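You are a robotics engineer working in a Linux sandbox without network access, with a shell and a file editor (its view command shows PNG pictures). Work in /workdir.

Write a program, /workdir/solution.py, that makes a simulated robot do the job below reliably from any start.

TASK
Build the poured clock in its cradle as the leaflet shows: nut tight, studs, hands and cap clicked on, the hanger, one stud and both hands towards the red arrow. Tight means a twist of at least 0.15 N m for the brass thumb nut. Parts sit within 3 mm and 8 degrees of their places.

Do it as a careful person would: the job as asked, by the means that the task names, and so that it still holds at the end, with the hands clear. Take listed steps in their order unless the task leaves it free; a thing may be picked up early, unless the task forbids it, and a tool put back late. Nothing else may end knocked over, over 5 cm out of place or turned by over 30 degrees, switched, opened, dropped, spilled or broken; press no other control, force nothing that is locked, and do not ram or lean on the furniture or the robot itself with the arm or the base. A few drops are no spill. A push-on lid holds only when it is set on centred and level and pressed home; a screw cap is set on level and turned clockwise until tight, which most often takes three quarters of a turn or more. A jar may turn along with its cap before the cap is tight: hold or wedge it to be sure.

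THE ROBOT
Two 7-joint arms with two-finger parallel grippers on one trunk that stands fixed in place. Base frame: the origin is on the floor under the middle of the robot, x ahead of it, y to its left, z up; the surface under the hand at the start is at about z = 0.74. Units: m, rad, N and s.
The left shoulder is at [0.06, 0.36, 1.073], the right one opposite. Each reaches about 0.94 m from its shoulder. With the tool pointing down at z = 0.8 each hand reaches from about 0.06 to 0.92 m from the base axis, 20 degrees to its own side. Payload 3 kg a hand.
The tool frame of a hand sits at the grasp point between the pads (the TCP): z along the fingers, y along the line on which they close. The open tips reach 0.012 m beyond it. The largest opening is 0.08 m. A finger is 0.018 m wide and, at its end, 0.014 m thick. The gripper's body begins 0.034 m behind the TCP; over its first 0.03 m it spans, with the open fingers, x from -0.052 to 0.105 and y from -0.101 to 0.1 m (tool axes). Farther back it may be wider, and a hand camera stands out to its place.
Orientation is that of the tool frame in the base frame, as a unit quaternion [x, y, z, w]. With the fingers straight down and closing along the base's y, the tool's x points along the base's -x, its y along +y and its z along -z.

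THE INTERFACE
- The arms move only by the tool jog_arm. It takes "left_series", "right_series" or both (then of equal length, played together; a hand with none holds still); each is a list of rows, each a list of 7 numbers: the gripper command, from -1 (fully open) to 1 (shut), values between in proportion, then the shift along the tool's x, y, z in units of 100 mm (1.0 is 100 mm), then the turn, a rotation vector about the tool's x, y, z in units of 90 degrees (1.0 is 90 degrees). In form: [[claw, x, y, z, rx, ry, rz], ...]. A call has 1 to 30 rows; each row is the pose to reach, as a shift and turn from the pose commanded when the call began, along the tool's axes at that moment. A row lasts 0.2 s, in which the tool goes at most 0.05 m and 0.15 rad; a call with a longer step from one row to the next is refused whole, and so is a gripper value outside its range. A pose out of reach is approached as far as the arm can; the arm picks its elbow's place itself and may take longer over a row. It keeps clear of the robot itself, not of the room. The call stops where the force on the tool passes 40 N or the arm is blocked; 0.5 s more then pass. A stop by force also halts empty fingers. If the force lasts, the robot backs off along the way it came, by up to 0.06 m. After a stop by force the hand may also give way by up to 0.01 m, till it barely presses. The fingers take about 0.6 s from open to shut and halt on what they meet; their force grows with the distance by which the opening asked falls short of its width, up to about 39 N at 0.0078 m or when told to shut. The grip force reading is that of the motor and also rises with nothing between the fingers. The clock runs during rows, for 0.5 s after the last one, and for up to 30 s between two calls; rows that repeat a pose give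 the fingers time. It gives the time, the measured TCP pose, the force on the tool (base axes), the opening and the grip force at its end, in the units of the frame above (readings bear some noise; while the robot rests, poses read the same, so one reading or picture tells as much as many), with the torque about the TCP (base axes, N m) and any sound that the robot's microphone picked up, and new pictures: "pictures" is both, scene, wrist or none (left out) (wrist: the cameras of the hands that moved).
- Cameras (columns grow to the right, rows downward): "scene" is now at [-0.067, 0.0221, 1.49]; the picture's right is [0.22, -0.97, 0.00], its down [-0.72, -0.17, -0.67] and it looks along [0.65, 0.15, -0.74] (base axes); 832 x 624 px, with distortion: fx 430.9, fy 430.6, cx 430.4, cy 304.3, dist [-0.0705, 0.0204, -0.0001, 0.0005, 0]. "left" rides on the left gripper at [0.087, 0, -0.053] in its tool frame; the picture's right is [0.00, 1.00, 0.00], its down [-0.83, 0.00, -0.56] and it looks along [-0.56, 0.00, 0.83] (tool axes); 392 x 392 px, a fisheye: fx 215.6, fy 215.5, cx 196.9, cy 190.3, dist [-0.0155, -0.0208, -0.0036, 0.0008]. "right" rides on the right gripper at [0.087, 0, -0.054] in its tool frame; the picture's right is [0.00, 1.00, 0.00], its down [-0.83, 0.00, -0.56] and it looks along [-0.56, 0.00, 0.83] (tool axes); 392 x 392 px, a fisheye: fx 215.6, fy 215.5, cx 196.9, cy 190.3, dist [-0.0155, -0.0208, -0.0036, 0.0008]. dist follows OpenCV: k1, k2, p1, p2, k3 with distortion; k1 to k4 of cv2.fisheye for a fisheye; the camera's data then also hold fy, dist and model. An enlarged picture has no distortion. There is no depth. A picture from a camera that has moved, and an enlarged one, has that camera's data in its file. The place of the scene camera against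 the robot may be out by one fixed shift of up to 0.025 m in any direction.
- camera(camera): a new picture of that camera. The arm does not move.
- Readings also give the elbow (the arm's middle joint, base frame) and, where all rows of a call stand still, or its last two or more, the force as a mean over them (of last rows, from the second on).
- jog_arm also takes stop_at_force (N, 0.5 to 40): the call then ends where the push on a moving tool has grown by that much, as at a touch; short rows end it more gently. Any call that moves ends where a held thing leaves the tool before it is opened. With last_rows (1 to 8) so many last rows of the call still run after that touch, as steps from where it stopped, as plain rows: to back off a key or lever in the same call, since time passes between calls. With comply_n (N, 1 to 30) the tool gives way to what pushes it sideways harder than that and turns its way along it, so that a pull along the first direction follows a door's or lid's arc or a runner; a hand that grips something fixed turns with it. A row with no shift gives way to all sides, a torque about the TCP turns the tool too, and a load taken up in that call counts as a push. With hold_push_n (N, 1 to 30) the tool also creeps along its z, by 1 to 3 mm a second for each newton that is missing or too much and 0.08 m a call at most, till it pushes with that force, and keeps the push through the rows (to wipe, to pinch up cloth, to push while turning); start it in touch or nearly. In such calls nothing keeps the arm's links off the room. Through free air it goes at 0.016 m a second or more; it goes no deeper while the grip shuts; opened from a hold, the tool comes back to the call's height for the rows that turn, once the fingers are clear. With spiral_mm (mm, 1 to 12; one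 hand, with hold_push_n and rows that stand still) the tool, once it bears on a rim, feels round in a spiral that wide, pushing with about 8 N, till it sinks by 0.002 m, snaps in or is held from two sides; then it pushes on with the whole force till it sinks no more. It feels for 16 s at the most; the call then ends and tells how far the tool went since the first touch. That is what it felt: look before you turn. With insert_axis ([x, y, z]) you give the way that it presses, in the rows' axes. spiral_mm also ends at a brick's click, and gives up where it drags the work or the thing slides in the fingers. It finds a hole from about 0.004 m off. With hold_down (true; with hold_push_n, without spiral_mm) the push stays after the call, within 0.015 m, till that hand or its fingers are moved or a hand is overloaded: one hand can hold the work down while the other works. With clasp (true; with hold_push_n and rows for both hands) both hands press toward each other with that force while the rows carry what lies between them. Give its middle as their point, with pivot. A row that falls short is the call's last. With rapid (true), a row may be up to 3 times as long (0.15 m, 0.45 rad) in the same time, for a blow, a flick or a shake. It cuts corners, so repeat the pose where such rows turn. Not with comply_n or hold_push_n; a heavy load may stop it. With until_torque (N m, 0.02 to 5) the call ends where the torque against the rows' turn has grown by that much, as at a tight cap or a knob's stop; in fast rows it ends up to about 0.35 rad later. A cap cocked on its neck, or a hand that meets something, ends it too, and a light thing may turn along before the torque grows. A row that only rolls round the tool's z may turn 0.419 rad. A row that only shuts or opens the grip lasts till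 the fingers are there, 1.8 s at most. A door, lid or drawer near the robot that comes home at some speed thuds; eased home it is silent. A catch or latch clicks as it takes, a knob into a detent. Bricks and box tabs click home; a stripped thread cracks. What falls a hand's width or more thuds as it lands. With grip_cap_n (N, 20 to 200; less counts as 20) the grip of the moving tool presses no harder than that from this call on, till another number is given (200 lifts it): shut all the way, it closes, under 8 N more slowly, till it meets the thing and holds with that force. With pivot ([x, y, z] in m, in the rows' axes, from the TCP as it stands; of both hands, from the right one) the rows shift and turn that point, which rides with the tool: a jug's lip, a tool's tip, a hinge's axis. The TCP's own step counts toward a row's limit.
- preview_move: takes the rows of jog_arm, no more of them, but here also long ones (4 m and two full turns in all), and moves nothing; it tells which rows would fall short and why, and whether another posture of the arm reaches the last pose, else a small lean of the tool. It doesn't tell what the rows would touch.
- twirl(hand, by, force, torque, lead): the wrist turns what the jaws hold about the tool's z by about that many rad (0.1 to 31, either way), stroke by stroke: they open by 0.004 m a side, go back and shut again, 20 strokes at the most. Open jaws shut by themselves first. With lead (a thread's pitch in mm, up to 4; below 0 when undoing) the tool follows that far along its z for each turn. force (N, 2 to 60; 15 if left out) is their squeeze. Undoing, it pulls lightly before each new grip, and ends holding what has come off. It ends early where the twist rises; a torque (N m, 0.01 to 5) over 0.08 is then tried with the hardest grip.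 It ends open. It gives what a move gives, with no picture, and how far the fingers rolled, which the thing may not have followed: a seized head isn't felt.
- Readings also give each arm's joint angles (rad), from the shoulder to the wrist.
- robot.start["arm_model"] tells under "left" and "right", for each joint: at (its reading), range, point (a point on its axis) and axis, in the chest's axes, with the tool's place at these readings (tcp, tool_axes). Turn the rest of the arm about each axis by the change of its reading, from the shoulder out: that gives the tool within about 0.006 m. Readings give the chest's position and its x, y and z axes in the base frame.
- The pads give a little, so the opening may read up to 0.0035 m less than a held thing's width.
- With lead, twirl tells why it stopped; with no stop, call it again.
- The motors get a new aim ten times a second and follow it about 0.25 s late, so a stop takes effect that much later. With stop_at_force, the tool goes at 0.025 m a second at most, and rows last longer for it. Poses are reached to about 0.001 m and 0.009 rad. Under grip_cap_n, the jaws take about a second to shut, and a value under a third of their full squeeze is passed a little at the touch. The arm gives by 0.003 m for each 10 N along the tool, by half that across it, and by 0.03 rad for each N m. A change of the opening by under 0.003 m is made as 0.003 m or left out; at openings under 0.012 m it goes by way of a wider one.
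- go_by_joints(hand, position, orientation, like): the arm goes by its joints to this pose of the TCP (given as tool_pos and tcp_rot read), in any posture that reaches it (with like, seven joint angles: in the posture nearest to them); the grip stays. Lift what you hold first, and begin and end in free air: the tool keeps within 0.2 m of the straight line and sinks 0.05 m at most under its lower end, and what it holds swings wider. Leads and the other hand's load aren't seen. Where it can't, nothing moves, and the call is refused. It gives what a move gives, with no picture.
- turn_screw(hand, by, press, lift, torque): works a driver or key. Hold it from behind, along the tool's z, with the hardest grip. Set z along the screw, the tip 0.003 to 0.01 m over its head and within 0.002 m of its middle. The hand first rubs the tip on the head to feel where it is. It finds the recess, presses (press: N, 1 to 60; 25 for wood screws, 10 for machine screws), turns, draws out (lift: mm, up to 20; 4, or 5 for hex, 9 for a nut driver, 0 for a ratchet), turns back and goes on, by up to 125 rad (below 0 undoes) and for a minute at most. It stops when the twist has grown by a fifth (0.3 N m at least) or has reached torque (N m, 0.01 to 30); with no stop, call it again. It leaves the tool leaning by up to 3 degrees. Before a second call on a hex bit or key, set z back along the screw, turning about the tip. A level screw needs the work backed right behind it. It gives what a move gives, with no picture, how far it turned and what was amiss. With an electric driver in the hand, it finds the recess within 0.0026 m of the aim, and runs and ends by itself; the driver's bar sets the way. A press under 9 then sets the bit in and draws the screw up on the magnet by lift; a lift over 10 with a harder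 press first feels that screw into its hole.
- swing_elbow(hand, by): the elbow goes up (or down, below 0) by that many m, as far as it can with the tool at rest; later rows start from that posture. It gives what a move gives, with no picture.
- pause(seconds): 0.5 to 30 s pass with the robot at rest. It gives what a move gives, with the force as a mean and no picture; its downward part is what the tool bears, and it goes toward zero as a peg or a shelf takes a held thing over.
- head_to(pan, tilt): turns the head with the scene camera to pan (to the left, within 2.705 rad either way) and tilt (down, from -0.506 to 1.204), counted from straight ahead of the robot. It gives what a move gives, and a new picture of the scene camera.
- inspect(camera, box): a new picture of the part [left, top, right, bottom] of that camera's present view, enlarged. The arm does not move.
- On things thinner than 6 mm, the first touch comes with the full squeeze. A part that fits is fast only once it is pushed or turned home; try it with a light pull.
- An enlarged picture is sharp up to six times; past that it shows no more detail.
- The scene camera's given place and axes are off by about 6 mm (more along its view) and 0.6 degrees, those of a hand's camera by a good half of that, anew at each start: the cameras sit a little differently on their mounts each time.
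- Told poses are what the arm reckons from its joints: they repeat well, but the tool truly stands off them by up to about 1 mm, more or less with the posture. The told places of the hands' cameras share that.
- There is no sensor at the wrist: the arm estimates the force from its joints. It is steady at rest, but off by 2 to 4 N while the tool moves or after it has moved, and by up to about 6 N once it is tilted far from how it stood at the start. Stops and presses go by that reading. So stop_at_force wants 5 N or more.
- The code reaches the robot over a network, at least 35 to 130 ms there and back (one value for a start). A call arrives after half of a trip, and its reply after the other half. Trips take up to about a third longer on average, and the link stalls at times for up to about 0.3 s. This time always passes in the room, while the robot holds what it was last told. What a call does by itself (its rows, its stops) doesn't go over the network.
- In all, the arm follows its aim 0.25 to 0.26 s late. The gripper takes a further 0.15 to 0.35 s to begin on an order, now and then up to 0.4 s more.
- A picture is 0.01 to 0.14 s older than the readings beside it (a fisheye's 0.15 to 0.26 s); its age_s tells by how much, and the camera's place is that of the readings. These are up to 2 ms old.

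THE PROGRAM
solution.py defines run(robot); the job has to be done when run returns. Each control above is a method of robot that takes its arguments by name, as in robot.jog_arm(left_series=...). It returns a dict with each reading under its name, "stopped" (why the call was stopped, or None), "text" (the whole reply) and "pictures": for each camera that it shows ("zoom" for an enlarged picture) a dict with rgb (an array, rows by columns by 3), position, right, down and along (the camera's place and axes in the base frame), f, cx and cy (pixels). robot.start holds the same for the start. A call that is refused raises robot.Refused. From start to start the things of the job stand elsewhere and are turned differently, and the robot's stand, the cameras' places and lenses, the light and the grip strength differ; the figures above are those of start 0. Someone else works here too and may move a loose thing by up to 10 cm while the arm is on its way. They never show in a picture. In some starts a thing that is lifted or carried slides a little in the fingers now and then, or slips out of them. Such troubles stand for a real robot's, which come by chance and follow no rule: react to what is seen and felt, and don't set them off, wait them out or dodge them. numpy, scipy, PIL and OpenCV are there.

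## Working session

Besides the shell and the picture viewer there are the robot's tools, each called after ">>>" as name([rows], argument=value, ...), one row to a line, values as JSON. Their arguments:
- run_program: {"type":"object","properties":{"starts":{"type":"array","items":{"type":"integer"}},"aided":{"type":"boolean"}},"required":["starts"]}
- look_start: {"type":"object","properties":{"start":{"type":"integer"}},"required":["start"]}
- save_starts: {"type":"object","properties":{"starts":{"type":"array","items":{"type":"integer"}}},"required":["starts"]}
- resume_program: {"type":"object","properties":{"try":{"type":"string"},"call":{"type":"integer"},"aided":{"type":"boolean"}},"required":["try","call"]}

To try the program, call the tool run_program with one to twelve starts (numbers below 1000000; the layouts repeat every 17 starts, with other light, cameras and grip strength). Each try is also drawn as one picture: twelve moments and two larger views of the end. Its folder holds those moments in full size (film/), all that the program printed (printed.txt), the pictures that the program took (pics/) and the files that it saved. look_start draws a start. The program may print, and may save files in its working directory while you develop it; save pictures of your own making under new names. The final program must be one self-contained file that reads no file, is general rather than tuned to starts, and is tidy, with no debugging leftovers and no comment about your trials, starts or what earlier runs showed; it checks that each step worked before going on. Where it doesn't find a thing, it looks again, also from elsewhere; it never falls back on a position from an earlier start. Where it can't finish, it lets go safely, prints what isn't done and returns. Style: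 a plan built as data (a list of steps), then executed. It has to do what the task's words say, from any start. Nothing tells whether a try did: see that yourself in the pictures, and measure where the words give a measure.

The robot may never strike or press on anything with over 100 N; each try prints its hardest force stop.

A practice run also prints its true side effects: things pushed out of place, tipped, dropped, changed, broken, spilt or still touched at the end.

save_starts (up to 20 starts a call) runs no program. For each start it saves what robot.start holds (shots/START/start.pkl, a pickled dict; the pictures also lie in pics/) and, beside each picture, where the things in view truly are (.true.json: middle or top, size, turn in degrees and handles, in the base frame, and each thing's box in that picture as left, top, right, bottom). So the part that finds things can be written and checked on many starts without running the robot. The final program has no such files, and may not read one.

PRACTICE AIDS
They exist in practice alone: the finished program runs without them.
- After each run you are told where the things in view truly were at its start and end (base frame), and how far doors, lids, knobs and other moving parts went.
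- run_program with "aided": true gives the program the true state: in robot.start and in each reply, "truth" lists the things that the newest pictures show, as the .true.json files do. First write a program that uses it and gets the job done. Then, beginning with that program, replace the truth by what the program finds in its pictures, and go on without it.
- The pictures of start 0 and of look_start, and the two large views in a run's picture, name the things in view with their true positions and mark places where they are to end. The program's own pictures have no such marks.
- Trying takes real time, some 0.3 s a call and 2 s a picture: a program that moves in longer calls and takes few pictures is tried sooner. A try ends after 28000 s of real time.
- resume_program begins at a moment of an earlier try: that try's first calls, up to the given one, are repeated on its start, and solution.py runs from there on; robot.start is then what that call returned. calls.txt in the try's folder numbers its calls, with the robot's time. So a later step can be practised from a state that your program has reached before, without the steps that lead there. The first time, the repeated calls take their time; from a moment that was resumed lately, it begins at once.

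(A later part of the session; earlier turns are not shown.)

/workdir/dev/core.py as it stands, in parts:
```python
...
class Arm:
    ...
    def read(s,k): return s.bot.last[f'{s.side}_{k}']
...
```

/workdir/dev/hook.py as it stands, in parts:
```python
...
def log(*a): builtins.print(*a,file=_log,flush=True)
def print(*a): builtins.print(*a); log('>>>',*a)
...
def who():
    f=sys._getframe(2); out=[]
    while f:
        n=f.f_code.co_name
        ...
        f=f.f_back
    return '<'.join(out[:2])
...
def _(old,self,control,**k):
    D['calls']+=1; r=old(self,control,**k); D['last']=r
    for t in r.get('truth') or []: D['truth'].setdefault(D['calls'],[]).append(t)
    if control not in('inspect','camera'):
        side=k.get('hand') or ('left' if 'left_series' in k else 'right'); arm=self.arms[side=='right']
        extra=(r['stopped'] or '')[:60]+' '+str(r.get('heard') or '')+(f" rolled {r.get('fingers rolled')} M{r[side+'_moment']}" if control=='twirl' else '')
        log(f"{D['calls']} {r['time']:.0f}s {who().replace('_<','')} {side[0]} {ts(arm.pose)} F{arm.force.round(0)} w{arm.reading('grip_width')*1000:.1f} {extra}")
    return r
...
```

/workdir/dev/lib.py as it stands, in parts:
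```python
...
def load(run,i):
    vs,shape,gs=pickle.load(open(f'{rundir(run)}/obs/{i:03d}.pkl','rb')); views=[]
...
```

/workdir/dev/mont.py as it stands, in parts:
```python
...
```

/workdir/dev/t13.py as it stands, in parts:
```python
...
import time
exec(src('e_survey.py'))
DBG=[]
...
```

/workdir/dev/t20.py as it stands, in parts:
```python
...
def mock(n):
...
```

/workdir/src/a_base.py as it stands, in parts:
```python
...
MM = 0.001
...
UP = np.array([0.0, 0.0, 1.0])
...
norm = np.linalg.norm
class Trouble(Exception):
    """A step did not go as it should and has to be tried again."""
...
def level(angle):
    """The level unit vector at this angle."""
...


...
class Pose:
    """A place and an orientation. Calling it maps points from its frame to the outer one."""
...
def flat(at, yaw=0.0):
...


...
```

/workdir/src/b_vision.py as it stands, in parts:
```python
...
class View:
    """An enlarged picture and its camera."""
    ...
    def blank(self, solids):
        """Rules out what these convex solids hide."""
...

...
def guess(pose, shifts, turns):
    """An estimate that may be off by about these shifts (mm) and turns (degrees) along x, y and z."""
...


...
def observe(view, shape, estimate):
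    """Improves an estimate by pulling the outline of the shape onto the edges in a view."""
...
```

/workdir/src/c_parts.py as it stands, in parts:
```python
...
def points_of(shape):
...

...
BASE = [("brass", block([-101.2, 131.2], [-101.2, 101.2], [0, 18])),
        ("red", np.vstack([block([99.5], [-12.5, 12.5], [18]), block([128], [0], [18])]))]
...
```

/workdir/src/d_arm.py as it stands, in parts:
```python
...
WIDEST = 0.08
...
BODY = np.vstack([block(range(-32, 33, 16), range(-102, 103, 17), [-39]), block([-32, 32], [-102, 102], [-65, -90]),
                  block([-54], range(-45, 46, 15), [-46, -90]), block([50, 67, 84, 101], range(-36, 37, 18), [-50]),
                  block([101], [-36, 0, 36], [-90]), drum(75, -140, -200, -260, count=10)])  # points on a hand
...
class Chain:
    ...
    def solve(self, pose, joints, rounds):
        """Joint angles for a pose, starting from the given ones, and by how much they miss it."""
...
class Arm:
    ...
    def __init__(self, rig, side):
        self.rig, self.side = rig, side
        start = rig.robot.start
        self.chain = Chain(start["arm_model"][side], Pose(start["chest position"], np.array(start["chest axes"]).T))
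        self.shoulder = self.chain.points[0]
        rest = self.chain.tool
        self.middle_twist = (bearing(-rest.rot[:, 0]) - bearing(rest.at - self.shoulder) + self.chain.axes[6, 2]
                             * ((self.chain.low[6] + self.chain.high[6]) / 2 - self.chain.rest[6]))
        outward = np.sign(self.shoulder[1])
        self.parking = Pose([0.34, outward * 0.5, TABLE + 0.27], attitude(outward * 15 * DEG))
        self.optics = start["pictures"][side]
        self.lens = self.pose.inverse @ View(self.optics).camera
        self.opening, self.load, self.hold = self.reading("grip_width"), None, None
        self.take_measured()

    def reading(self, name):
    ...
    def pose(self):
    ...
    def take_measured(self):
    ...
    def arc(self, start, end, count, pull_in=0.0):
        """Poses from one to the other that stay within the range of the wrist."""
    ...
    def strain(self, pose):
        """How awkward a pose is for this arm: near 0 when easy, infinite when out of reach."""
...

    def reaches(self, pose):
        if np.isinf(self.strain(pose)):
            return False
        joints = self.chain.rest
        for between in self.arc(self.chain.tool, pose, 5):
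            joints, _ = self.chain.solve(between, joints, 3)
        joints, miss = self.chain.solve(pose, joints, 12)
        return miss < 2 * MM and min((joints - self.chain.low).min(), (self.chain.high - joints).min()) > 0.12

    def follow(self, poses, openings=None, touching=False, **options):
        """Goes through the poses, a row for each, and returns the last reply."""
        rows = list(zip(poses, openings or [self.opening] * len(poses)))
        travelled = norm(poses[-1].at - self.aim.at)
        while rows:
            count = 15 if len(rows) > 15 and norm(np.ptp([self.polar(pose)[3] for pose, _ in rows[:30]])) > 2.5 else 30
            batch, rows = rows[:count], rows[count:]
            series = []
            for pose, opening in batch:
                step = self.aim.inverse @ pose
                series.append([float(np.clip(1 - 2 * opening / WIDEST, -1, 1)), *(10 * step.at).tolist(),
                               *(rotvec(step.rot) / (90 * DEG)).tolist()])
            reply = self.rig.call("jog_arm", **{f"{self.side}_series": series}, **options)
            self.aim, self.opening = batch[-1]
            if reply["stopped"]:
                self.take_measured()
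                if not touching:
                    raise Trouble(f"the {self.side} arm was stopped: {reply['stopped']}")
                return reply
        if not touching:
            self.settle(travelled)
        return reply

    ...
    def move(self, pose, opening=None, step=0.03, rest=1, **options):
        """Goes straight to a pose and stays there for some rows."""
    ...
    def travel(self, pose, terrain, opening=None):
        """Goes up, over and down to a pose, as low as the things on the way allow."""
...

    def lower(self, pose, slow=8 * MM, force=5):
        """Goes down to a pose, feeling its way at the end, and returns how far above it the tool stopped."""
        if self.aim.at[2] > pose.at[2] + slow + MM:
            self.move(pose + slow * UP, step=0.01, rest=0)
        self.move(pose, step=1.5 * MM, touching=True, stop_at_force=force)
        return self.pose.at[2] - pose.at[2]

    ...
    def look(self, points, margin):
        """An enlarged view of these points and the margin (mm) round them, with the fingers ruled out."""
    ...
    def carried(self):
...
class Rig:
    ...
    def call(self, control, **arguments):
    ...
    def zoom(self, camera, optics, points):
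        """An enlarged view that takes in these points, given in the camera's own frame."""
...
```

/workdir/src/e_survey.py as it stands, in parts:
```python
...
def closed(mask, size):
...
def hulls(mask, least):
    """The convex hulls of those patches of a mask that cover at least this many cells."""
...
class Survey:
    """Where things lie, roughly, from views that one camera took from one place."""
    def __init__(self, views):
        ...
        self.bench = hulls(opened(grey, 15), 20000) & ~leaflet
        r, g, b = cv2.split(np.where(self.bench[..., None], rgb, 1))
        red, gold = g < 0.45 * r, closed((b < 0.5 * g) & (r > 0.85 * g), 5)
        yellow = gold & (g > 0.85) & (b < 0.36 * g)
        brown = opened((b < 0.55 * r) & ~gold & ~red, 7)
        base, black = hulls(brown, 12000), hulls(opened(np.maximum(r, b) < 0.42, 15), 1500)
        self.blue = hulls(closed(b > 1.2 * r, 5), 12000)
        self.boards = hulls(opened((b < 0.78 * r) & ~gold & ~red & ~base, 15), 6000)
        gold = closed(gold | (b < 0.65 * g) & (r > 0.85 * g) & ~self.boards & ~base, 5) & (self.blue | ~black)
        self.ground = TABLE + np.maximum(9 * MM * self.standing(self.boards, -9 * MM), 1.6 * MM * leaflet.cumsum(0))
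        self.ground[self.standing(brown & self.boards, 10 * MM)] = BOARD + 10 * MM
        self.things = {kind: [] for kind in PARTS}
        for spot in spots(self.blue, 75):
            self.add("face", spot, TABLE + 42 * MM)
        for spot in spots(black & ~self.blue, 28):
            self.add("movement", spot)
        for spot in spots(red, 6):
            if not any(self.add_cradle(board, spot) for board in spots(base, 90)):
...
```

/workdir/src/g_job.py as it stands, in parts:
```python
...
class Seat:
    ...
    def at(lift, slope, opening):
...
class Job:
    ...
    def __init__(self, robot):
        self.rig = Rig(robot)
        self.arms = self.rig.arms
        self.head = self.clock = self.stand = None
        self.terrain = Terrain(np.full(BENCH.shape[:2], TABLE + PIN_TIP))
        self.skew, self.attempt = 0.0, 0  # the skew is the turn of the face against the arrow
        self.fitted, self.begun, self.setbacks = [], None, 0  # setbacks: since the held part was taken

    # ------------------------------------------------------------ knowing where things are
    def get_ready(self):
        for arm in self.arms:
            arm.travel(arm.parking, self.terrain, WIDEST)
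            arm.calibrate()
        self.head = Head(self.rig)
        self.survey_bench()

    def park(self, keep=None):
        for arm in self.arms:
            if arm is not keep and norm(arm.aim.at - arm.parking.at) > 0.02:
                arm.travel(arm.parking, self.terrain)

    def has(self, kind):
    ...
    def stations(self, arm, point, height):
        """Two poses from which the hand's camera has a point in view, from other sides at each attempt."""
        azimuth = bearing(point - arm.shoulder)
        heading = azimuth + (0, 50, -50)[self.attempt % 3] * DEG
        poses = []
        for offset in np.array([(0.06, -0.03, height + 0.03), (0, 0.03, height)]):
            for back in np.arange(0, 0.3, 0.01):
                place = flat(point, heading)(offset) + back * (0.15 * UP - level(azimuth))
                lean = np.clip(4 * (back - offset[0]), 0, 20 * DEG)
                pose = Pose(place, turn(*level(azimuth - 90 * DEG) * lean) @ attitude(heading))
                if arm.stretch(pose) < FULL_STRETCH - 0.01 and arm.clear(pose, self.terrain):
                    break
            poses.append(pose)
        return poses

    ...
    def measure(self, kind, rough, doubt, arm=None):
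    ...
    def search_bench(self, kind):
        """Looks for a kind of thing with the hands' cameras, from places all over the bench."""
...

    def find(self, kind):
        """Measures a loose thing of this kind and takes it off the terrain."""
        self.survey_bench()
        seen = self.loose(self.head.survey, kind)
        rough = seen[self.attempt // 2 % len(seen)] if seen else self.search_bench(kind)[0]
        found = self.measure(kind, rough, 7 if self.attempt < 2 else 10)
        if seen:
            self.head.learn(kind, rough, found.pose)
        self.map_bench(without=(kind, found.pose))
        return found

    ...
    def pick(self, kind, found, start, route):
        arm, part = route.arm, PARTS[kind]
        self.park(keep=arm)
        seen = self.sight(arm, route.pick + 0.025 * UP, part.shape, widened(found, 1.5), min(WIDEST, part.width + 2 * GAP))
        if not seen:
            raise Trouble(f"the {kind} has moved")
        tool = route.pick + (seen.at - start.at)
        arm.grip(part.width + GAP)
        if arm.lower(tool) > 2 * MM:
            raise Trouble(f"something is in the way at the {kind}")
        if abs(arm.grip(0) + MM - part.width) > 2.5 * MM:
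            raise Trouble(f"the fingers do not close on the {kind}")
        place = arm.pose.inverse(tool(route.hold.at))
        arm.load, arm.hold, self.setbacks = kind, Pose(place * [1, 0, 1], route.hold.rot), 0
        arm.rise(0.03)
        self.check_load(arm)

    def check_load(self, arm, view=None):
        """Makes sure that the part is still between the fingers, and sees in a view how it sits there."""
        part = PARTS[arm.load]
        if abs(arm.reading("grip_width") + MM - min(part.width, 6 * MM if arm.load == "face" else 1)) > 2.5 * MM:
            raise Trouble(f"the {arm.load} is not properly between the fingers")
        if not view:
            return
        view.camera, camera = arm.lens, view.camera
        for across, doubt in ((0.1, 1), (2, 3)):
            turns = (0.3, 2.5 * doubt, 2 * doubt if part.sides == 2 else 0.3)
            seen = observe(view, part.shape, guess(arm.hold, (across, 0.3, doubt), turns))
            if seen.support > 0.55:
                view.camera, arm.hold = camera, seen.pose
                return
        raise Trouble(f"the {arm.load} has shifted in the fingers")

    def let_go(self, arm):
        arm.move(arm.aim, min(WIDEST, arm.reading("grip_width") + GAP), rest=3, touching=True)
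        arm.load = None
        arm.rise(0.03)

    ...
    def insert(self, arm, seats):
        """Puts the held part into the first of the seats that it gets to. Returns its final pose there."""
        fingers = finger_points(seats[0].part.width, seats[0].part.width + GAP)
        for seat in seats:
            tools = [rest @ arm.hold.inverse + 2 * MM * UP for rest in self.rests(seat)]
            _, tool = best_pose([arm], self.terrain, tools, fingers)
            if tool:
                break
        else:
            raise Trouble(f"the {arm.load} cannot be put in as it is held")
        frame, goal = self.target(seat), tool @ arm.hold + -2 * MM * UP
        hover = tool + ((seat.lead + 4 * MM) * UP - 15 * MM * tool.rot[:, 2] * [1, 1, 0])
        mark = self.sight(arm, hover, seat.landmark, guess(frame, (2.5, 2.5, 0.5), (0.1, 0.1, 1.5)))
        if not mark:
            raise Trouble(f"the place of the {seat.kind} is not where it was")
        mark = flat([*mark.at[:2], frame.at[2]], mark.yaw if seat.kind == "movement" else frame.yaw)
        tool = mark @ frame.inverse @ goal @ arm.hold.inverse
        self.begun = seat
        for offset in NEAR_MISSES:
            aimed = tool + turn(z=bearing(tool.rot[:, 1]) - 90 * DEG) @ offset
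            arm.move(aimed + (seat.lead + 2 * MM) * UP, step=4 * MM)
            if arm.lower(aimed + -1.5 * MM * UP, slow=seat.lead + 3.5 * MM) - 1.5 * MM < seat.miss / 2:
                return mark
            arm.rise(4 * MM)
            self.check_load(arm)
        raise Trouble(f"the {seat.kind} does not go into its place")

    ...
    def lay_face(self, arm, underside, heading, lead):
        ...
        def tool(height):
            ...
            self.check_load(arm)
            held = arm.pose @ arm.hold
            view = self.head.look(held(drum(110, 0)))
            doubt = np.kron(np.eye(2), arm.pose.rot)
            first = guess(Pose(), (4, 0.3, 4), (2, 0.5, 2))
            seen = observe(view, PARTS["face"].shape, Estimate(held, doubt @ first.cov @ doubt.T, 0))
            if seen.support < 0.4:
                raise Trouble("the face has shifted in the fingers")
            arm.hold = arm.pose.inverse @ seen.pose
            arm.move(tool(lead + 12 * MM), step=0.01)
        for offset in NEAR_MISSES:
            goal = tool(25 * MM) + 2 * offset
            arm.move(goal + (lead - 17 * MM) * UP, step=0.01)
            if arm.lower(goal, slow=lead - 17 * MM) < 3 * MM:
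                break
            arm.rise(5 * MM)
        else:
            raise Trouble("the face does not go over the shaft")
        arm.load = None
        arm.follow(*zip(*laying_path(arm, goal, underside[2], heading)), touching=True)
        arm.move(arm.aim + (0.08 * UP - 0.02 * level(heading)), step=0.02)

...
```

View /tmp/m.png

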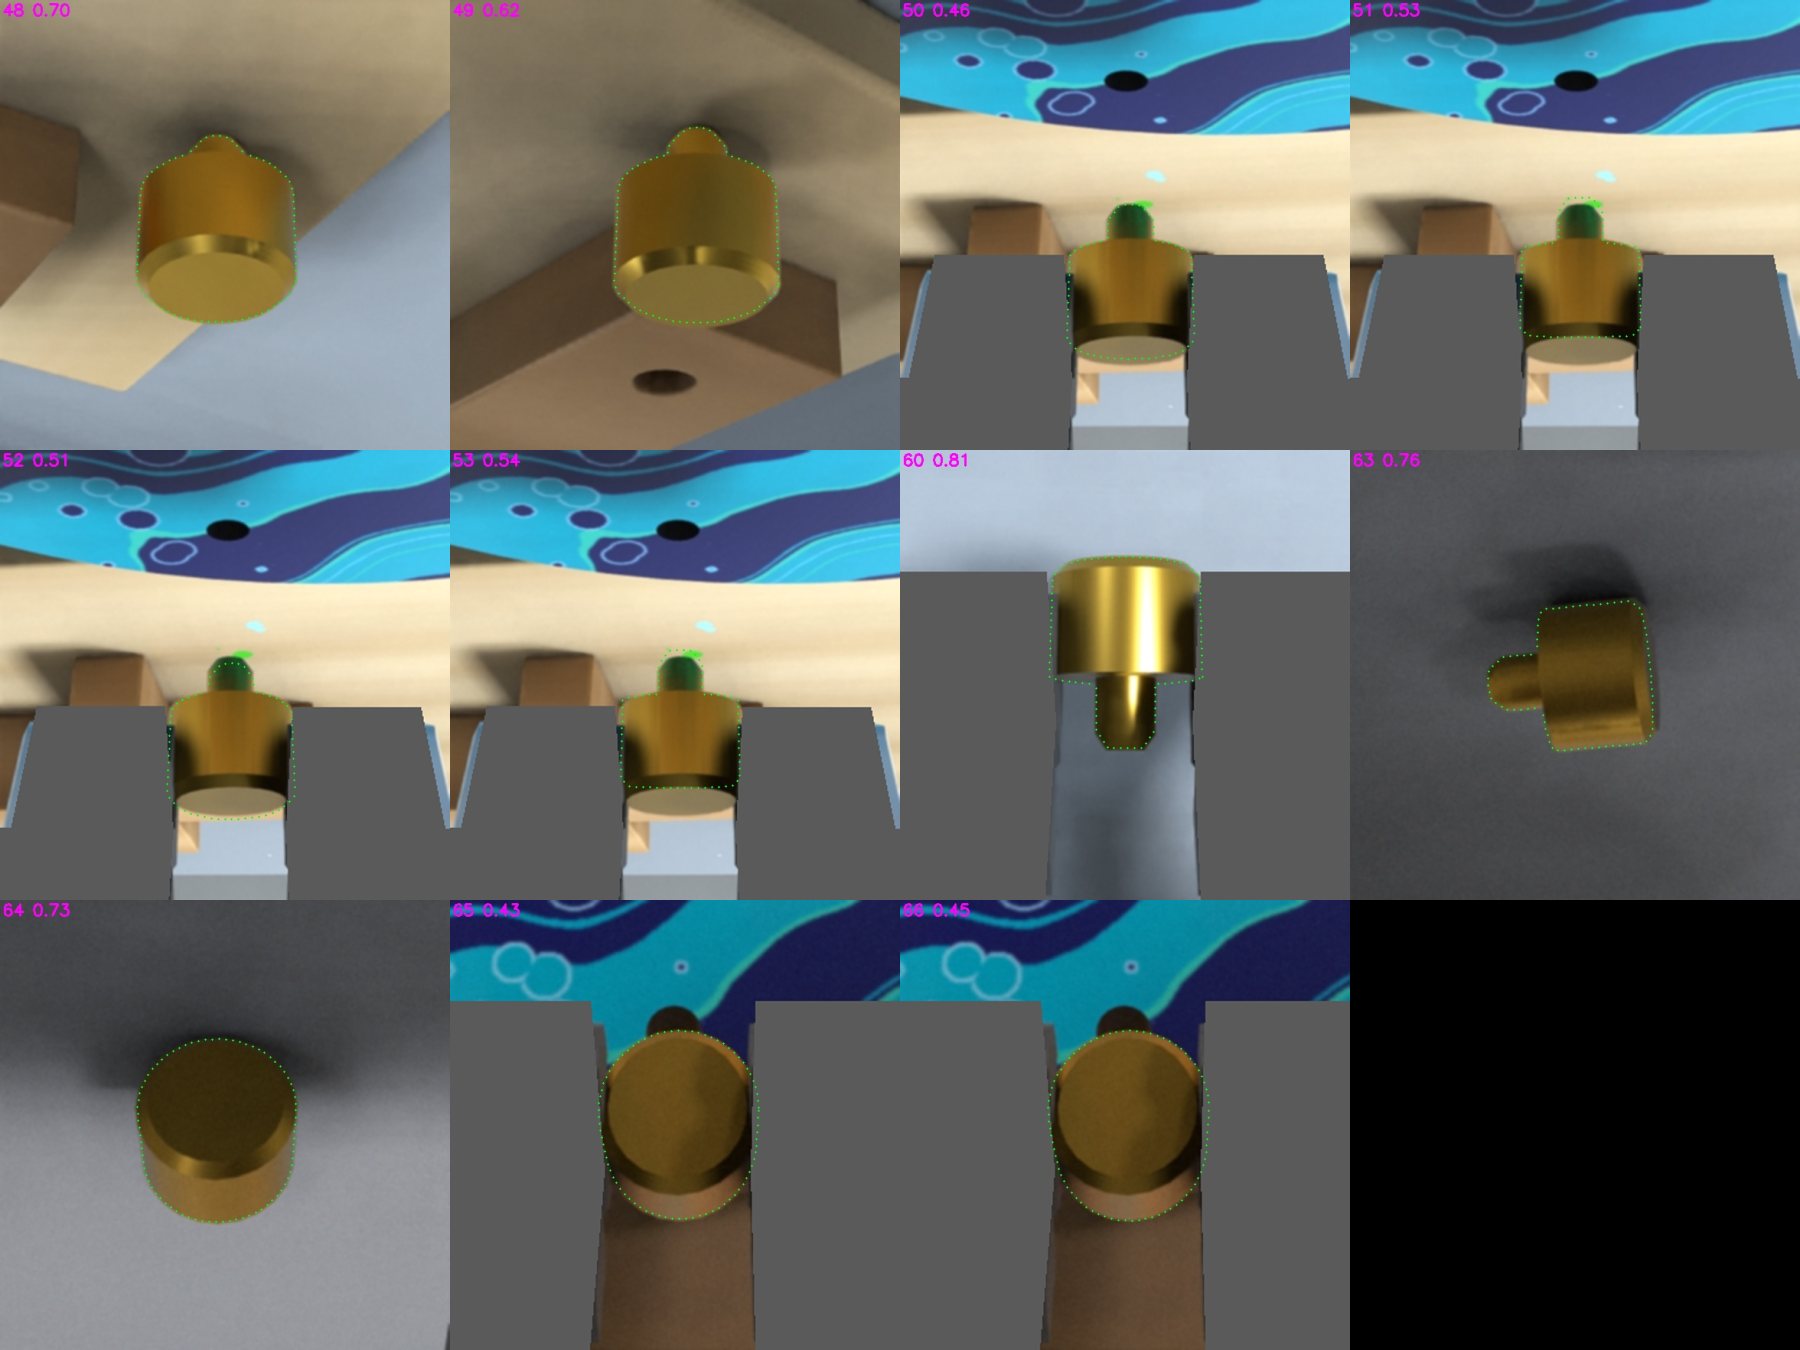

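```bash
cd /workdir; sed -n 390,394p runs/035_start1/calls.txt | cut -c1-400; ls runs/035_start1 runs/035_start1/pics | head -30; cat > solution.py <<'E'
import numpy as np
def run(robot):
    s=robot.start
    print(s['text'][:1500]); print(s['right_joint angles'],s['right_elbow'],s['left_elbow'])
    r=robot.preview_move(right_series=[[1,0,0.3,0,0,0,0],[1,-0.5,0.6,0,0,0,0]]); print(r['text'])
E
```

```text
390 922.2 s jog_arm
391 923.5 s jog_arm
392 926.4 s jog_arm
393 927.7 s jog_arm
394 934.4 s jog_arm
runs/035_start1:
calls.txt
film
film.png
log.txt
obs
pics
printed.txt
solution.py
state0.pkl
state1.pkl
state2.pkl
state3.pkl
state4.pkl
state5.pkl
state6.pkl
state7.pkl
state8.pkl

runs/035_start1/pics:
000_left.json
000_left.png
000_right.json
000_right.png
000_scene.json
000_scene.png
003_zoom.json
003_zoom.png
006_zoom.json
006_zoom.png
```

>>> resume_program(try="035_start1", call=392)

```text
start 1: the program ran to its end; ended at 926 s after 1 calls; force stops 0; side effects: ck hour is still touched; picture: runs/036_start1/film.png
truly, at the start (base frame, m): clock cradle middle [0.645, 0.154, 0.763], turned -64.0 degrees; black clock movement middle [0.381, 0.334, 0.764], turned 19.0 degrees; poured clock face middle [0.728, 0.45, 0.782], turned -90.0 degrees; brass thumb nut middle [0.571, -0.244, 0.753], turned 12.0 degrees; brass hour stud middle [0.72, -0.219, 0.756], turned -16.0 degrees; brass hour stud middle [0.697, -0.051, 0.756], turned 0.0 degrees; brass hour stud middle [0.617, -0.249, 0.756], turned 145.0 degrees; brass hour stud middle [0.74, -0.298, 0.746], turned 28.0 degrees; short yellow hand middle [0.634, -0.081, 0.759], turned -92.0 degrees; long white hand middle [0.641, -0.142, 0.759], turned -92.0 degrees; red centre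 cap middle [0.842, -0.233, 0.744], turned 88.0 degrees; clock hand board middle [0.669, -0.148, 0.749], turned -92.0 degrees; clock face board middle [0.678, 0.45, 0.759], turned -90.0 degrees
truly, at the end (base frame, m): clock cradle middle [0.645, 0.154, 0.763], turned -64.0 degrees; black clock movement middle [0.64, 0.151, 0.794], turned -64.0 degrees; poured clock face middle [0.631, 0.147, 0.789], turned -68.0 degrees; brass thumb nut middle [0.632, 0.147, 0.796], turned 22.0 degrees; brass hour stud middle [0.605, 0.213, 0.794], turned 23.0 degrees; brass hour stud middle [0.658, 0.081, 0.794], turned 5.0 degrees; brass hour stud middle [0.697, 0.173, 0.794], turned 168.0 degrees; brass hour stud middle [0.565, 0.121, 0.794], turned -158.0 degrees; short yellow hand middle [0.645, 0.054, 0.835], turned -34.0 degrees; long white hand middle [0.641, -0.142, 0.759], turned -92.0 degrees; clock hand board middle [0.669, -0.148, 0.749], turned -92.0 degrees; clock leaflet middle [0.941, 0.169, 0.873], turned -90.0 degrees; clock face board middle [0.678, 0.45, 0.759], turned -90.0 degrees
time: 926.4
left_tool_pos: [0.3405, 0.4998, 1.0095]
left_tcp_rot: [-0.131, 0.991, 0.0, 0.0]
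left_ft_force: [-0.2, 0.7, 0.4]
left_moment: [-0.29, -0.16, -0.06]
left_grip_width: 0.0799
left_grip_force: 0.1
left_joint angles: [-0.408, -0.688, -0.058, 2.869, -0.044, 0.958, -0.164]
left_elbow: [-0.0671, 0.3096, 1.37]
right_tool_pos: [0.635, 0.0394, 0.844]
right_tcp_rot: [-0.473, 0.881, 0.002, -0.001]
right_ft_force: [-0.2, -0.7, -1.3]
right_moment: [0.06, 0.0, 0.22]
right_grip_width: 0.0148
right_grip_force: 38.1
right_joint angles: [2.855, -1.609, -1.583, 1.482, -1.606, 1.555, 0.209]
right_elbow: [0.3863, -0.3698, 1.06]
right hand out of reach, approached as far as the arm can: row 11 (row 11: joint 1 at its end (1 is at the shoulder); short by 0.013 m and 0.105 rad)
right joints allow a turn about the tool's z of: [1.745, -3.84]
chest position: [0.0001, -0.0001, 1.073]
chest axes: [[1.0, -0.0001, -0.0001], [0.0001, 1.0, 0.0], [0.0001, 0.0, 1.0]]
head pan, tilt: [-0.002, 0.798]
[2.855, -1.609, -1.583, 1.482, -1.606, 1.555, 0.209] [0.3863, -0.3698, 1.06] [-0.0671, 0.3096, 1.37]
right hand would fall short: row 1, 2 (row 1: joint 1 at its end (1 is at the shoulder); short by 0.012 m and 0.0 rad; another posture of the arm reaches the last pose)
```

```bash
cd /workdir; python3 - <<'E'
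s=open('dev/hook.py').read()
s=s.replace("""w{arm.reading('grip_width')*1000:.1f} {extra}")""","""w{arm.reading('grip_width')*1000:.1f} {extra}"+(f" J{np.round(arm.reading('joint angles'),1)} e{arm.reading('elbow')[2]:.2f}" if 'travel' in who() or control=='go_by_joints' else ''))
        for l in r['text'].split('\\n'):
            if 'out of reach' in l or 'left the' in l or 'slid' in l or 'slip' in l: log('   !!',l)""")
open('dev/hook.py','w').write(s)
E
dev/mk 7 3 035_start1 7
```

```text
=== step 7 at call 311 real 784s: fourth stud clicked in
```

>>> resume_program(try="035_start1", call=311, aided=true)

```text
start 1: the program ran to its end; ended at 898 s after 64 calls; force stops 0; side effects: none; picture: runs/037_start1/film.png
truly, at the start (base frame, m): clock cradle middle [0.645, 0.154, 0.763], turned -64.0 degrees; black clock movement middle [0.381, 0.334, 0.764], turned 19.0 degrees; poured clock face middle [0.728, 0.45, 0.782], turned -90.0 degrees; brass thumb nut middle [0.571, -0.244, 0.753], turned 12.0 degrees; brass hour stud middle [0.72, -0.219, 0.756], turned -16.0 degrees; brass hour stud middle [0.697, -0.051, 0.756], turned 0.0 degrees; brass hour stud middle [0.617, -0.249, 0.756], turned 145.0 degrees; brass hour stud middle [0.74, -0.298, 0.746], turned 28.0 degrees; short yellow hand middle [0.634, -0.081, 0.759], turned -92.0 degrees; long white hand middle [0.641, -0.142, 0.759], turned -92.0 degrees; red centre cap middle [0.842, -0.233, 0.744], turned 88.0 degrees; clock hand board middle [0.669, -0.148, 0.749], turned -92.0 degrees; clock face board middle [0.678, 0.45, 0.759], turned -90.0 degrees
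truly, at the end (base frame, m): clock cradle middle [0.645, 0.154, 0.763], turned -64.0 degrees; black clock movement middle [0.64, 0.151, 0.794], turned -64.0 degrees; poured clock face middle [0.632, 0.147, 0.789], turned -68.0 degrees; brass thumb nut middle [0.632, 0.147, 0.796], turned 22.0 degrees; brass hour stud middle [0.606, 0.213, 0.794], turned 23.0 degrees; brass hour stud middle [0.658, 0.081, 0.794], turned 5.0 degrees; brass hour stud middle [0.698, 0.173, 0.794], turned 168.0 degrees; brass hour stud middle [0.566, 0.121, 0.794], turned -158.0 degrees; short yellow hand middle [0.634, -0.081, 0.759], turned -92.0 degrees; long white hand middle [0.641, -0.142, 0.759], turned -92.0 degrees; red centre cap middle [0.842, -0.233, 0.744], turned 88.0 degrees; clock face board middle [0.678, 0.45, 0.759], turned -90.0 degrees
fourth stud clicked in: the stud is not where it was seen
fourth stud clicked in: the stud is not where it was seen
The clock is built.
```

```bash
cd /workdir; grep "J\[" runs/037_start1/log.txt | sed 's/  */ /g; s/F\[[^]]*\]//' | cut -c1-150; python3 - <<'E'
import pickle
s=pickle.load(open('/workdir/shots/1/start.pkl','rb'))
print(s['arm_model']['right']['range'],s['arm_model']['right']['at'])
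E
```

```text
312 764s travel<park r [ 507.5 -405.2 967. ] hd -4 ln -1 rl 1  w79.9 J[ 0.1 -0.1 -0.2 2.5 -0. 0.7 -0. ] e1.40
313 768s travel<park r [ 340.1 -500.2 1008.2] hd -15 ln -0 rl 0  w79.9 J[-0.1 -0.7 -0.3 2.9 -0.3 1. 0. ] e1.36
316 770s travel<examine l [ 339.7 500.2 1009.8] hd 15 ln 0 rl -0  w21.6 J[-0.4 -0.7 -0.1 2.9 -0.1 1. -0.2] e1.37
317 777s travel<examine l [764.4 134.8 842.8] hd -17 ln 0 rl -0  w79.9 J[ 0.2 0.9 0.2 1.3 -0.1 0.9 0.1] e1.21
318 779s travel<examine l [784.2 62.2 825. ] hd -20 ln 0 rl -0  w79.9 J[ 0.3 1.1 0.2 1. -0.2 1.1 0.1] e1.14
320 781s travel<examine l [768.9 132.7 791.6] hd -20 ln 0 rl -0  w79.9 J[ 0.2 1. 0.2 1.3 -0.2 0.9 0. ] e1.18
324 791s travel<park l [ 356.9 499.2 1003.6] hd 14 ln 0 rl -0  w79.9 J[-0.4 -0.6 -0.1 2.8 -0. 0.9 -0.2] e1.38
325 793s travel<park l [ 340.7 500. 1009.9] hd 15 ln 0 rl -0  w79.9 J[-0.4 -0.7 -0.1 2.9 -0. 1. -0.2] e1.37
328 800s travel<examine l [787.8 161.3 837.1] hd 29 ln 0 rl 0  w79.9 J[ 0.2 0.9 0.1 1.2 -0.1 1. 0.8] e1.19
329 802s travel<examine l [805.6 115.9 825.1] hd 30 ln 0 rl 0  w79.9 J[ 0.3 1.1 0.1 1. -0.1 1.1 0.9] e1.14
331 805s travel<examine l [545.9 203.5 823.3] hd 28 ln -13 rl -15  w79.9 J[ 0.2 0.4 0. 2.5 -0.2 -0.1 1. ] e1.34
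335 815s travel<park l [ 340.9 500.2 1010. ] hd 15 ln 0 rl 0  w79.9 J[-0.4 -0.7 -0.1 2.9 -0. 1. -0.2] e1.37
338 822s travel<examine r [ 757.6 -359.1 821.3] hd -45 ln 0 rl -0  w79.9 J[ 0.2 0.8 -0.2 1.6 0.2 0.8 0.7] e1.24
340 824s travel<examine r [ 757.1 -274.3 792.4] hd -45 ln 0 rl -0  w79.9 J[ 0.3 0.9 -0.2 1.5 0.2 0.8 0.8] e1.22
342 828s travel<sight r [ 757.3 -274.7 810. ] hd -45 ln 0 rl -0  w79.9 J[ 0.3 0.8 -0.2 1.5 0.2 0.8 0.8] e1.23
343 832s travel<sight r [ 730.2 -304.7 793.2] hd 18 ln -20 rl 0  w32.8 J[-0.1 0.7 0.1 1.9 0. 0.1 -0.3] e1.26
345 837s travel<sight r [ 735.3 -290. 780.2] hd -62 ln -20 rl 0  w32.8 J[ 0.7 0.9 -0.6 1.7 0.2 0.5 1.2] e1.21
352 850s travel<sight r [625. 29.9 869.5] hd 115 ln 33 rl -39  w11.2 J[ 1.3 0.8 -0.6 1.8 -0.9 0.7 -0.1] e1.25
353 854s travel<sight r [545.3 128.6 815.5] hd 158 ln 70 rl -0  w11.2 J[ 1.4 0.9 -0.5 1.7 -1.2 0.9 -0.7] e1.20
359 867s travel<park r [ 465.6 -419.2 965.8] hd 30 ln 4 rl -18  w21.2 J[ 0.9 -0.4 -0.9 2.7 -0.9 0.9 0.1] e1.38
360 870s travel<park r [ 340.3 -500.1 1010.6] hd -15 ln -0 rl -0  w21.2 J[ 0.4 -1. -0.8 2.8 -0.7 1.2 0.4] e1.30
361 877s travel<click_on l [611.7 133. 844.2] hd -67 ln -10 rl -3  w79.9 J[ 0.2 0.5 0.2 2.1 0.1 0.5 -0.9] e1.32
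362 878s travel<click_on l [611.5 133.1 844.3] hd -67 ln -10 rl -3  w79.9 J[ 0.2 0.5 0.2 2.1 0.1 0.5 -0.9] e1.32
374 897s travel<park l [ 340. 499.9 1010.2] hd 15 ln -0 rl -0  w79.9 J[-0.4 -0.7 -0.1 2.9 -0. 1. -0.2] e1.37
375 898s travel<park l [ 340.1 499.9 1010.1] hd 15 ln -0 rl -0  w79.9 J[-0.4 -0.7 -0.1 2.9 -0. 1. -0.2] e1.37
[[-2.86234, 2.86234], [-1.72788, 1.72788], [-2.86234, 2.86234], [0.10472, 3.03687], [-2.86234, 2.86234], [-0.57596, 3.12414], [-3.64774, 2.07694]] [0.30386, -0.09058, 0.08936, 2.36387, 0.01082, 0.86778, 0.38572]
```

```bash
cd /workdir; python3 - <<'E'
import cv2,glob,sys
sys.path.insert(0,'dev')
from mont import mont
ims=[cv2.imread(sorted(glob.glob(f'runs/035_start{n}/obs/survey*'))[k])[...,::-1] for n,k in ((1,8),(2,5))]
ims=[im[150:620,330:1200] for im in ims]
import numpy as np
cv2.imwrite('/tmp/m.png',cv2.resize(np.vstack(ims)[...,::-1],None,fx=1.5,fy=1.5))
E
```

```text
(no output)
```

View /tmp/m.png

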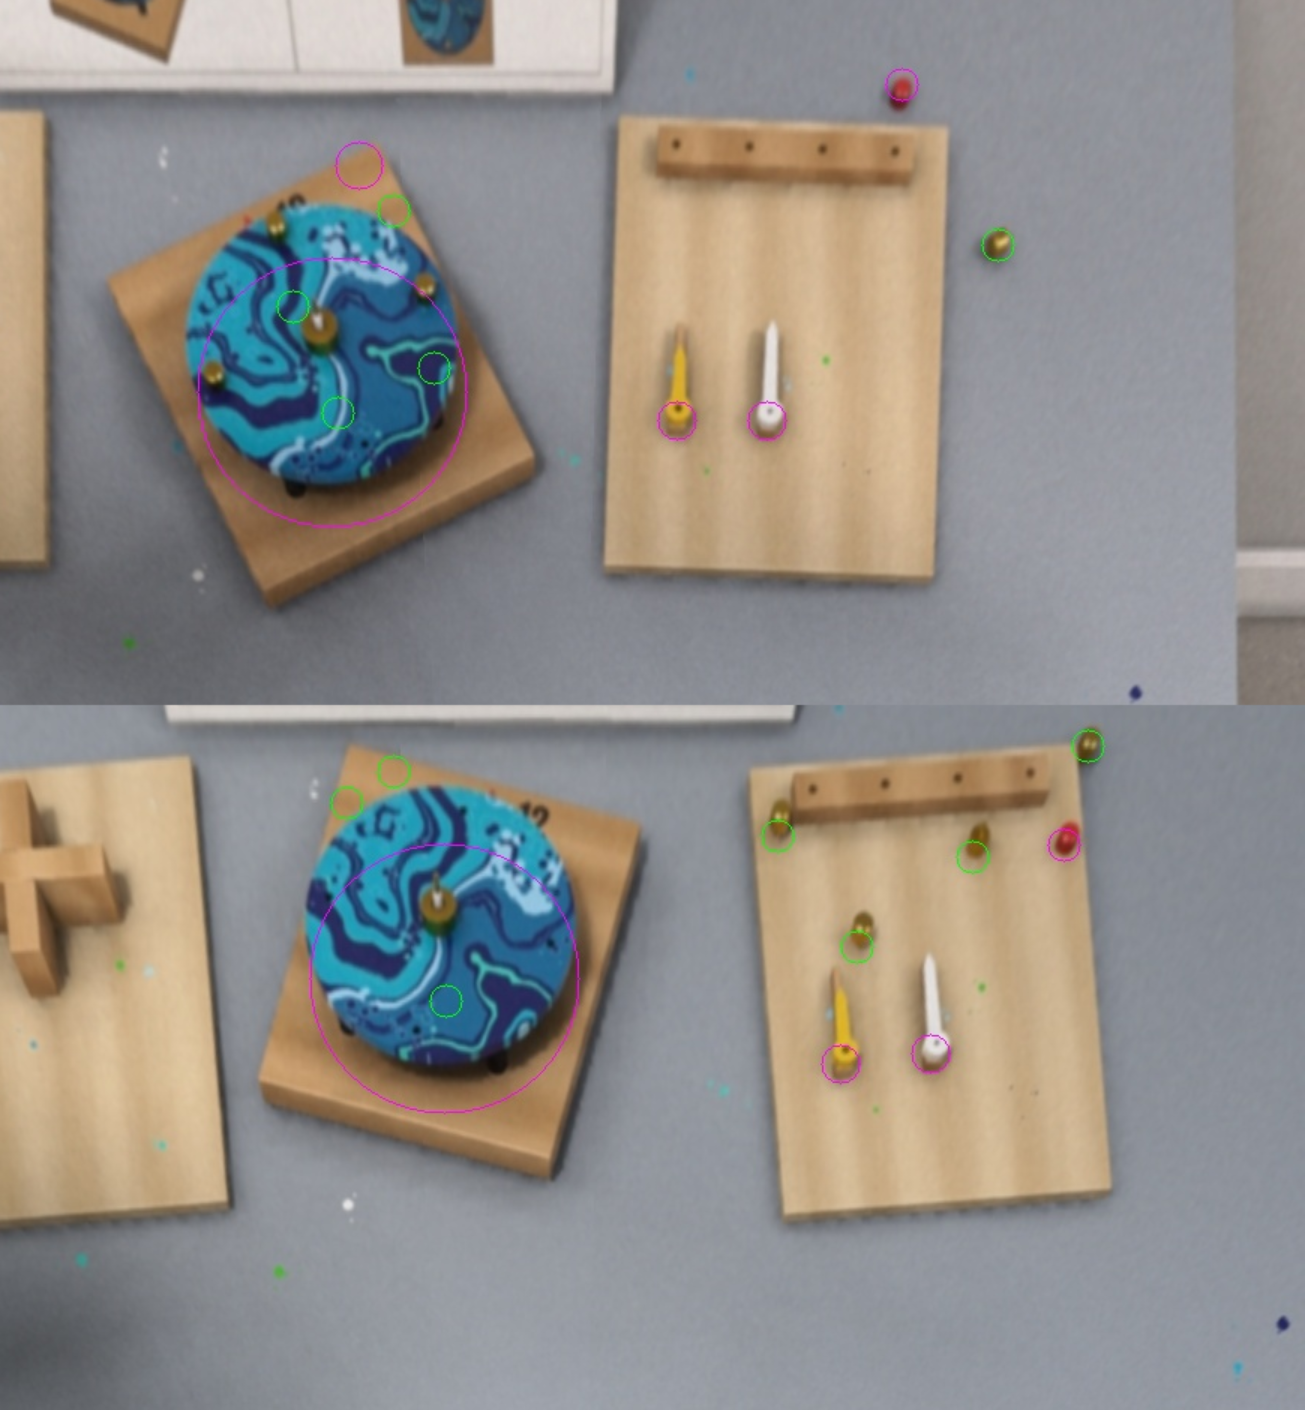

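```bash
cd /workdir; python3 - <<'E'
def edit(f,*pairs):
    s=open(f).read()
    for a,b in pairs:
        assert s.count(a)==1,(s.count(a),a)
        s=s.replace(a,b)
    open(f,'w').write(s)
open('dev/ed.py','w').write('''def edit(f,*pairs):
    f='/workdir/src/'+f if '/' not in f else f
    s=open(f).read()
    for p in pairs:
        assert s.count(p[0])==1,(s.count(p[0]),p[0])
        if len(p)==2: s=s.replace(*p)
        else:
            i=s.index(p[0]); j=s.index(p[1],i); s=s[:i]+p[2]+s[j:]
    open(f,'w').write(s)
''')
import sys; sys.path.insert(0,'dev')
from ed import edit
edit('e_survey.py',("""        gold = closed(gold | (b < 0.65 * g) & (r > 0.85 * g) & ~self.boards & ~base, 5) & (self.blue | ~black)
""","""        wood = self.boards | hulls(brown | self.blue, 12000)
        gold = closed(gold | (b < 0.65 * g) & (r > 0.85 * g) & ~wood, 5) & (self.blue | ~black)
"""))
edit('d_arm.py',("""    def lower(self, pose,""",'''    def park(self, terrain, opening=None):
        """Goes out of the way. The elbow stays where steep leans have taken it, so it is set back there."""
        self.travel(self.parking, terrain, opening)
        if abs(self.reading("joint angles") - self.home).max() > 0.4:
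            self.rig.call("go_by_joints", hand=self.side, position=self.parking.at.tolist(), like=self.home.tolist(),
                          orientation=Rotation.from_matrix(self.parking.rot).as_quat().tolist())
            self.take_measured()

    def lower(self, pose,'''),
("""        self.optics = start["pictures"][side]
""","""        self.home = self.posture(self.parking)[0]
        self.optics = start["pictures"][side]
"""),
("    def reaches(self, pose):","    def follow(",'''    def posture(self, pose):
        """The joint angles with which the arm gets to a pose from its first one, and by how much they miss it."""
        joints = self.chain.rest
        for between in self.arc(self.chain.tool, pose, 5):
            joints, _ = self.chain.solve(between, joints, 3)
        return self.chain.solve(pose, joints, 12)

    def reaches(self, pose):
        if np.isinf(self.strain(pose)):
            return False
        joints, miss = self.posture(pose)
        return miss < 2 * MM and min((joints - self.chain.low).min(), (self.chain.high - joints).min()) > 0.12

'''))
edit('g_job.py',("            arm.travel(arm.parking, self.terrain, WIDEST)\n","            arm.park(self.terrain, WIDEST)\n"),
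("                arm.travel(arm.parking, self.terrain)\n","                arm.park(self.terrain)\n"),
("""            for back in np.arange(0, 0.3, 0.01):
                place = flat(point, heading)(offset) + back * (0.15 * UP - level(azimuth))
""","""            for back, rise in sorted(product(np.arange(0, 0.3, 0.01), (0, 0.02, 0.04, 0.07)), key=sum):
                place = flat(point, heading)(offset) + rise * UP + back * (0.15 * UP - level(azimuth))
"""),
("""        rough = seen[self.attempt // 2 % len(seen)] if seen else self.search_bench(kind)[0]
        found = self.measure(kind, rough, 7 if self.attempt < 2 else 10)
""","""        rough = min(seen or self.search_bench(kind), key=self.failures_at)
        doubt = 10 if self.failures_at(rough) else 7
        self.tried.append(rough.at)
        found = self.measure(kind, rough, doubt)
"""),
("""    def find(self, kind):""",'''    def failures_at(self, pose):
        return sum(norm(pose.at - spot) < 15 * MM for spot in self.tried)

    def find(self, kind):'''),
("""        self.fitted, self.begun, self.setbacks = [], None, 0  # setbacks: since the held part was taken
""","""        self.fitted, self.begun = [], None  # the seats that are done, and the one whose part is on its way in
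        self.tried, self.setbacks = [], 0  # where parts were sought in vain, and how often the held one has failed
"""),
("""        arm.load, arm.hold, self.setbacks = kind, Pose(place * [1, 0, 1], route.hold.rot), 0
""","""        arm.load, arm.hold = kind, Pose(place * [1, 0, 1], route.hold.rot)
        self.tried, self.setbacks = [], 0
"""),
("        for across, doubt in ((0.1, 1), (2, 3)):","    def let_go",'''        swivel = 2 if part.sides == 2 else 0.3
        seen = observe(view, part.shape, guess(arm.hold, (0.1, 0.3, 1), (0.3, 2.5, swivel)))
        if seen.support < 0.6:
            slid = observe(view, part.shape, guess(arm.hold, (2, 0.3, 3), (0.3, 7.5, 3 * swivel)))
            seen = slid if slid.support > max(0.55, seen.support + 0.15) else seen
        if seen.support < 0.35:
            raise Trouble(f"the {arm.load} has shifted in the fingers")
        view.camera, arm.hold = camera, seen.pose

'''),
("- 15 * MM * tool.rot[:, 2] * [1, 1, 0])","- 22 * MM * tool.rot[:, 2] * [1, 1, 0])"),
("""            arm.hold = arm.pose.inverse @ seen.pose
            arm.move(tool(lead + 12 * MM), step=0.01)
""","""            arm.hold = arm.pose.inverse @ seen.pose
            arm.move(tool(lead + 12 * MM), step=0.01)
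        if lead > 25 * MM:
            view = self.head.look(self.clock(points_of(BASE)))
            view.blank([arm.pose(solid) for solid in arm.carried() + [BODY]])
            seen = observe(view, BASE, guess(self.clock, (3, 3, 0.1), (0.1, 0.1, 1)))
            if seen.support < 0.3 or norm(seen.pose.at - self.clock.at) > 5 * MM:
                raise Trouble("the cradle has moved")
"""))
E
cat > /tmp/t.py <<'E'
exec(open('/workdir/dev/lib.py').read())
import json
def pic(f):
    d=json.load(open(f[:-4]+'.json')); d['rgb']=cv2.imread(f)[...,::-1]; return d
for n in (1,2):
    fs=[f for f in sorted(glob.glob(f'/workdir/runs/035_start{n}/pics/*zoom.png')) if json.load(open(f[:-4]+'.json'))['position'][2]>1.3]
    for a,b in zip(fs,fs[1:]):
        if int(b.split('/')[-1][:3])==int(a.split('/')[-1][:3])+1:
            S=Survey([View(pic(a)),View(pic(b))]); print(a[-12:-9],' '.join(f"{k[:3]}:{len(v)}" for k,v in S.things.items() if v),[(p.at[:2]*1000).round().astype(int).tolist() for p in S.things['stud']])
exec(open('/workdir/dev/t20.py').read().split("if __name__")[0])
j,T=mock(1); print([a.home for a in j.arms])
E
python3 /tmp/t.py
```

```text
008 cra:1 mov:1 fac:1 nut:1 stu:4 yel:1 whi:1 cap:1 [[733, -295], [613, -249], [717, -217], [695, -48]]
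018 cra:1 mov:1 fac:1 nut:1 stu:4 yel:1 whi:1 cap:1 [[733, -295], [614, -249], [694, -48], [717, -217]]
019 cra:1 mov:1 fac:1 nut:1 stu:4 yel:1 whi:1 cap:1 [[733, -295], [614, -249], [694, -48], [717, -217]]
020 cra:1 mov:1 fac:1 nut:1 stu:4 yel:1 whi:1 cap:1 [[733, -295], [613, -250], [694, -48], [717, -217]]
063 cra:1 mov:1 fac:1 nut:1 stu:4 yel:1 whi:2 cap:1 [[733, -295], [614, -249], [717, -217], [694, -48]]
097 fac:1 nut:2 stu:4 yel:1 whi:1 cap:1 [[733, -295], [613, -249], [717, -217], [694, -48]]
219 fac:1 nut:1 stu:6 yel:1 whi:1 cap:1 [[623, 150], [733, -295], [613, -249], [758, 110], [694, -48], [717, -217]]
265 fac:1 nut:1 stu:5 yel:1 whi:1 cap:1 [[622, 150], [733, -295], [758, 111], [694, -48], [717, -217]]
311 fac:1 nut:1 stu:5 yel:1 whi:1 cap:1 [[622, 149], [733, -295], [757, 110], [717, -217], [698, 180]]
356 fac:1 nut:1 stu:3 yel:1 whi:1 cap:1 [[622, 149], [733, -295], [759, 111]]
368 fac:1 nut:1 stu:3 yel:1 whi:1 cap:1 [[622, 149], [733, -295], [758, 110]]
379 fac:1 nut:1 stu:3 yel:1 whi:1 cap:1 [[622, 149], [733, -295], [759, 111]]
418 fac:1 nut:1 stu:2 yel:1 whi:1 cap:1 [[622, 149], [758, 110]]
441 fac:1 nut:1 stu:2 whi:2 cap:1 [[622, 149], [758, 109]]
453 fac:1 nut:1 stu:2 yel:1 whi:1 cap:1 [[622, 149], [757, 110]]
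008 cra:1 mov:1 fac:1 nut:1 stu:4 yel:1 whi:1 cap:1 [[818, -177], [801, -309], [742, -230], [877, -389]]
019 cra:1 mov:1 fac:1 nut:1 stu:4 yel:1 whi:1 cap:1 [[818, -177], [801, -309], [742, -230], [877, -389]]
020 cra:1 mov:1 fac:1 nut:1 stu:4 yel:1 whi:1 cap:1 [[818, -177], [801, -309], [742, -230], [877, -389]]
021 cra:1 mov:1 fac:1 nut:1 stu:4 yel:1 whi:1 cap:1 [[818, -177], [801, -309], [742, -230], [877, -389]]
060 cra:1 mov:1 fac:1 nut:1 stu:4 yel:1 whi:1 cap:1 [[818, -177], [801, -309], [742, -230], [877, -389]]
096 fac:1 nut:1 stu:5 yel:1 whi:1 cap:1 [[843, 114], [818, -177], [801, -309], [741, -230], [877, -389]]
174 fac:1 stu:7 yel:1 whi:1 cap:1 [[818, -177], [842, 116], [801, -309], [707, 50], [741, -230], [877, -389], [864, 84]]
223 fac:1 stu:7 yel:1 whi:1 cap:1 [[843, 114], [818, -177], [801, -309], [707, 50], [877, -389], [864, 90], [785, 33]]
248 fac:1 stu:5 yel:1 whi:1 cap:1 [[843, 114], [801, -309], [707, 50], [877, -389], [785, 33]]
261 fac:1 stu:6 yel:1 whi:1 cap:1 [[843, 115], [802, -309], [707, 50], [877, -389], [459, -22], [785, 33]]
288 fac:1 stu:7 yel:1 whi:1 cap:1 [[843, 115], [706, 51], [865, -383], [459, -22], [458, -143], [785, 33], [867, 97]]
[array([-0.23, -0.7 , -0.25,  2.87, -0.19,  0.97, -0.05]), array([-0.16, -0.72, -0.32,  2.86, -0.25,  0.99, -0.  ])]
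```

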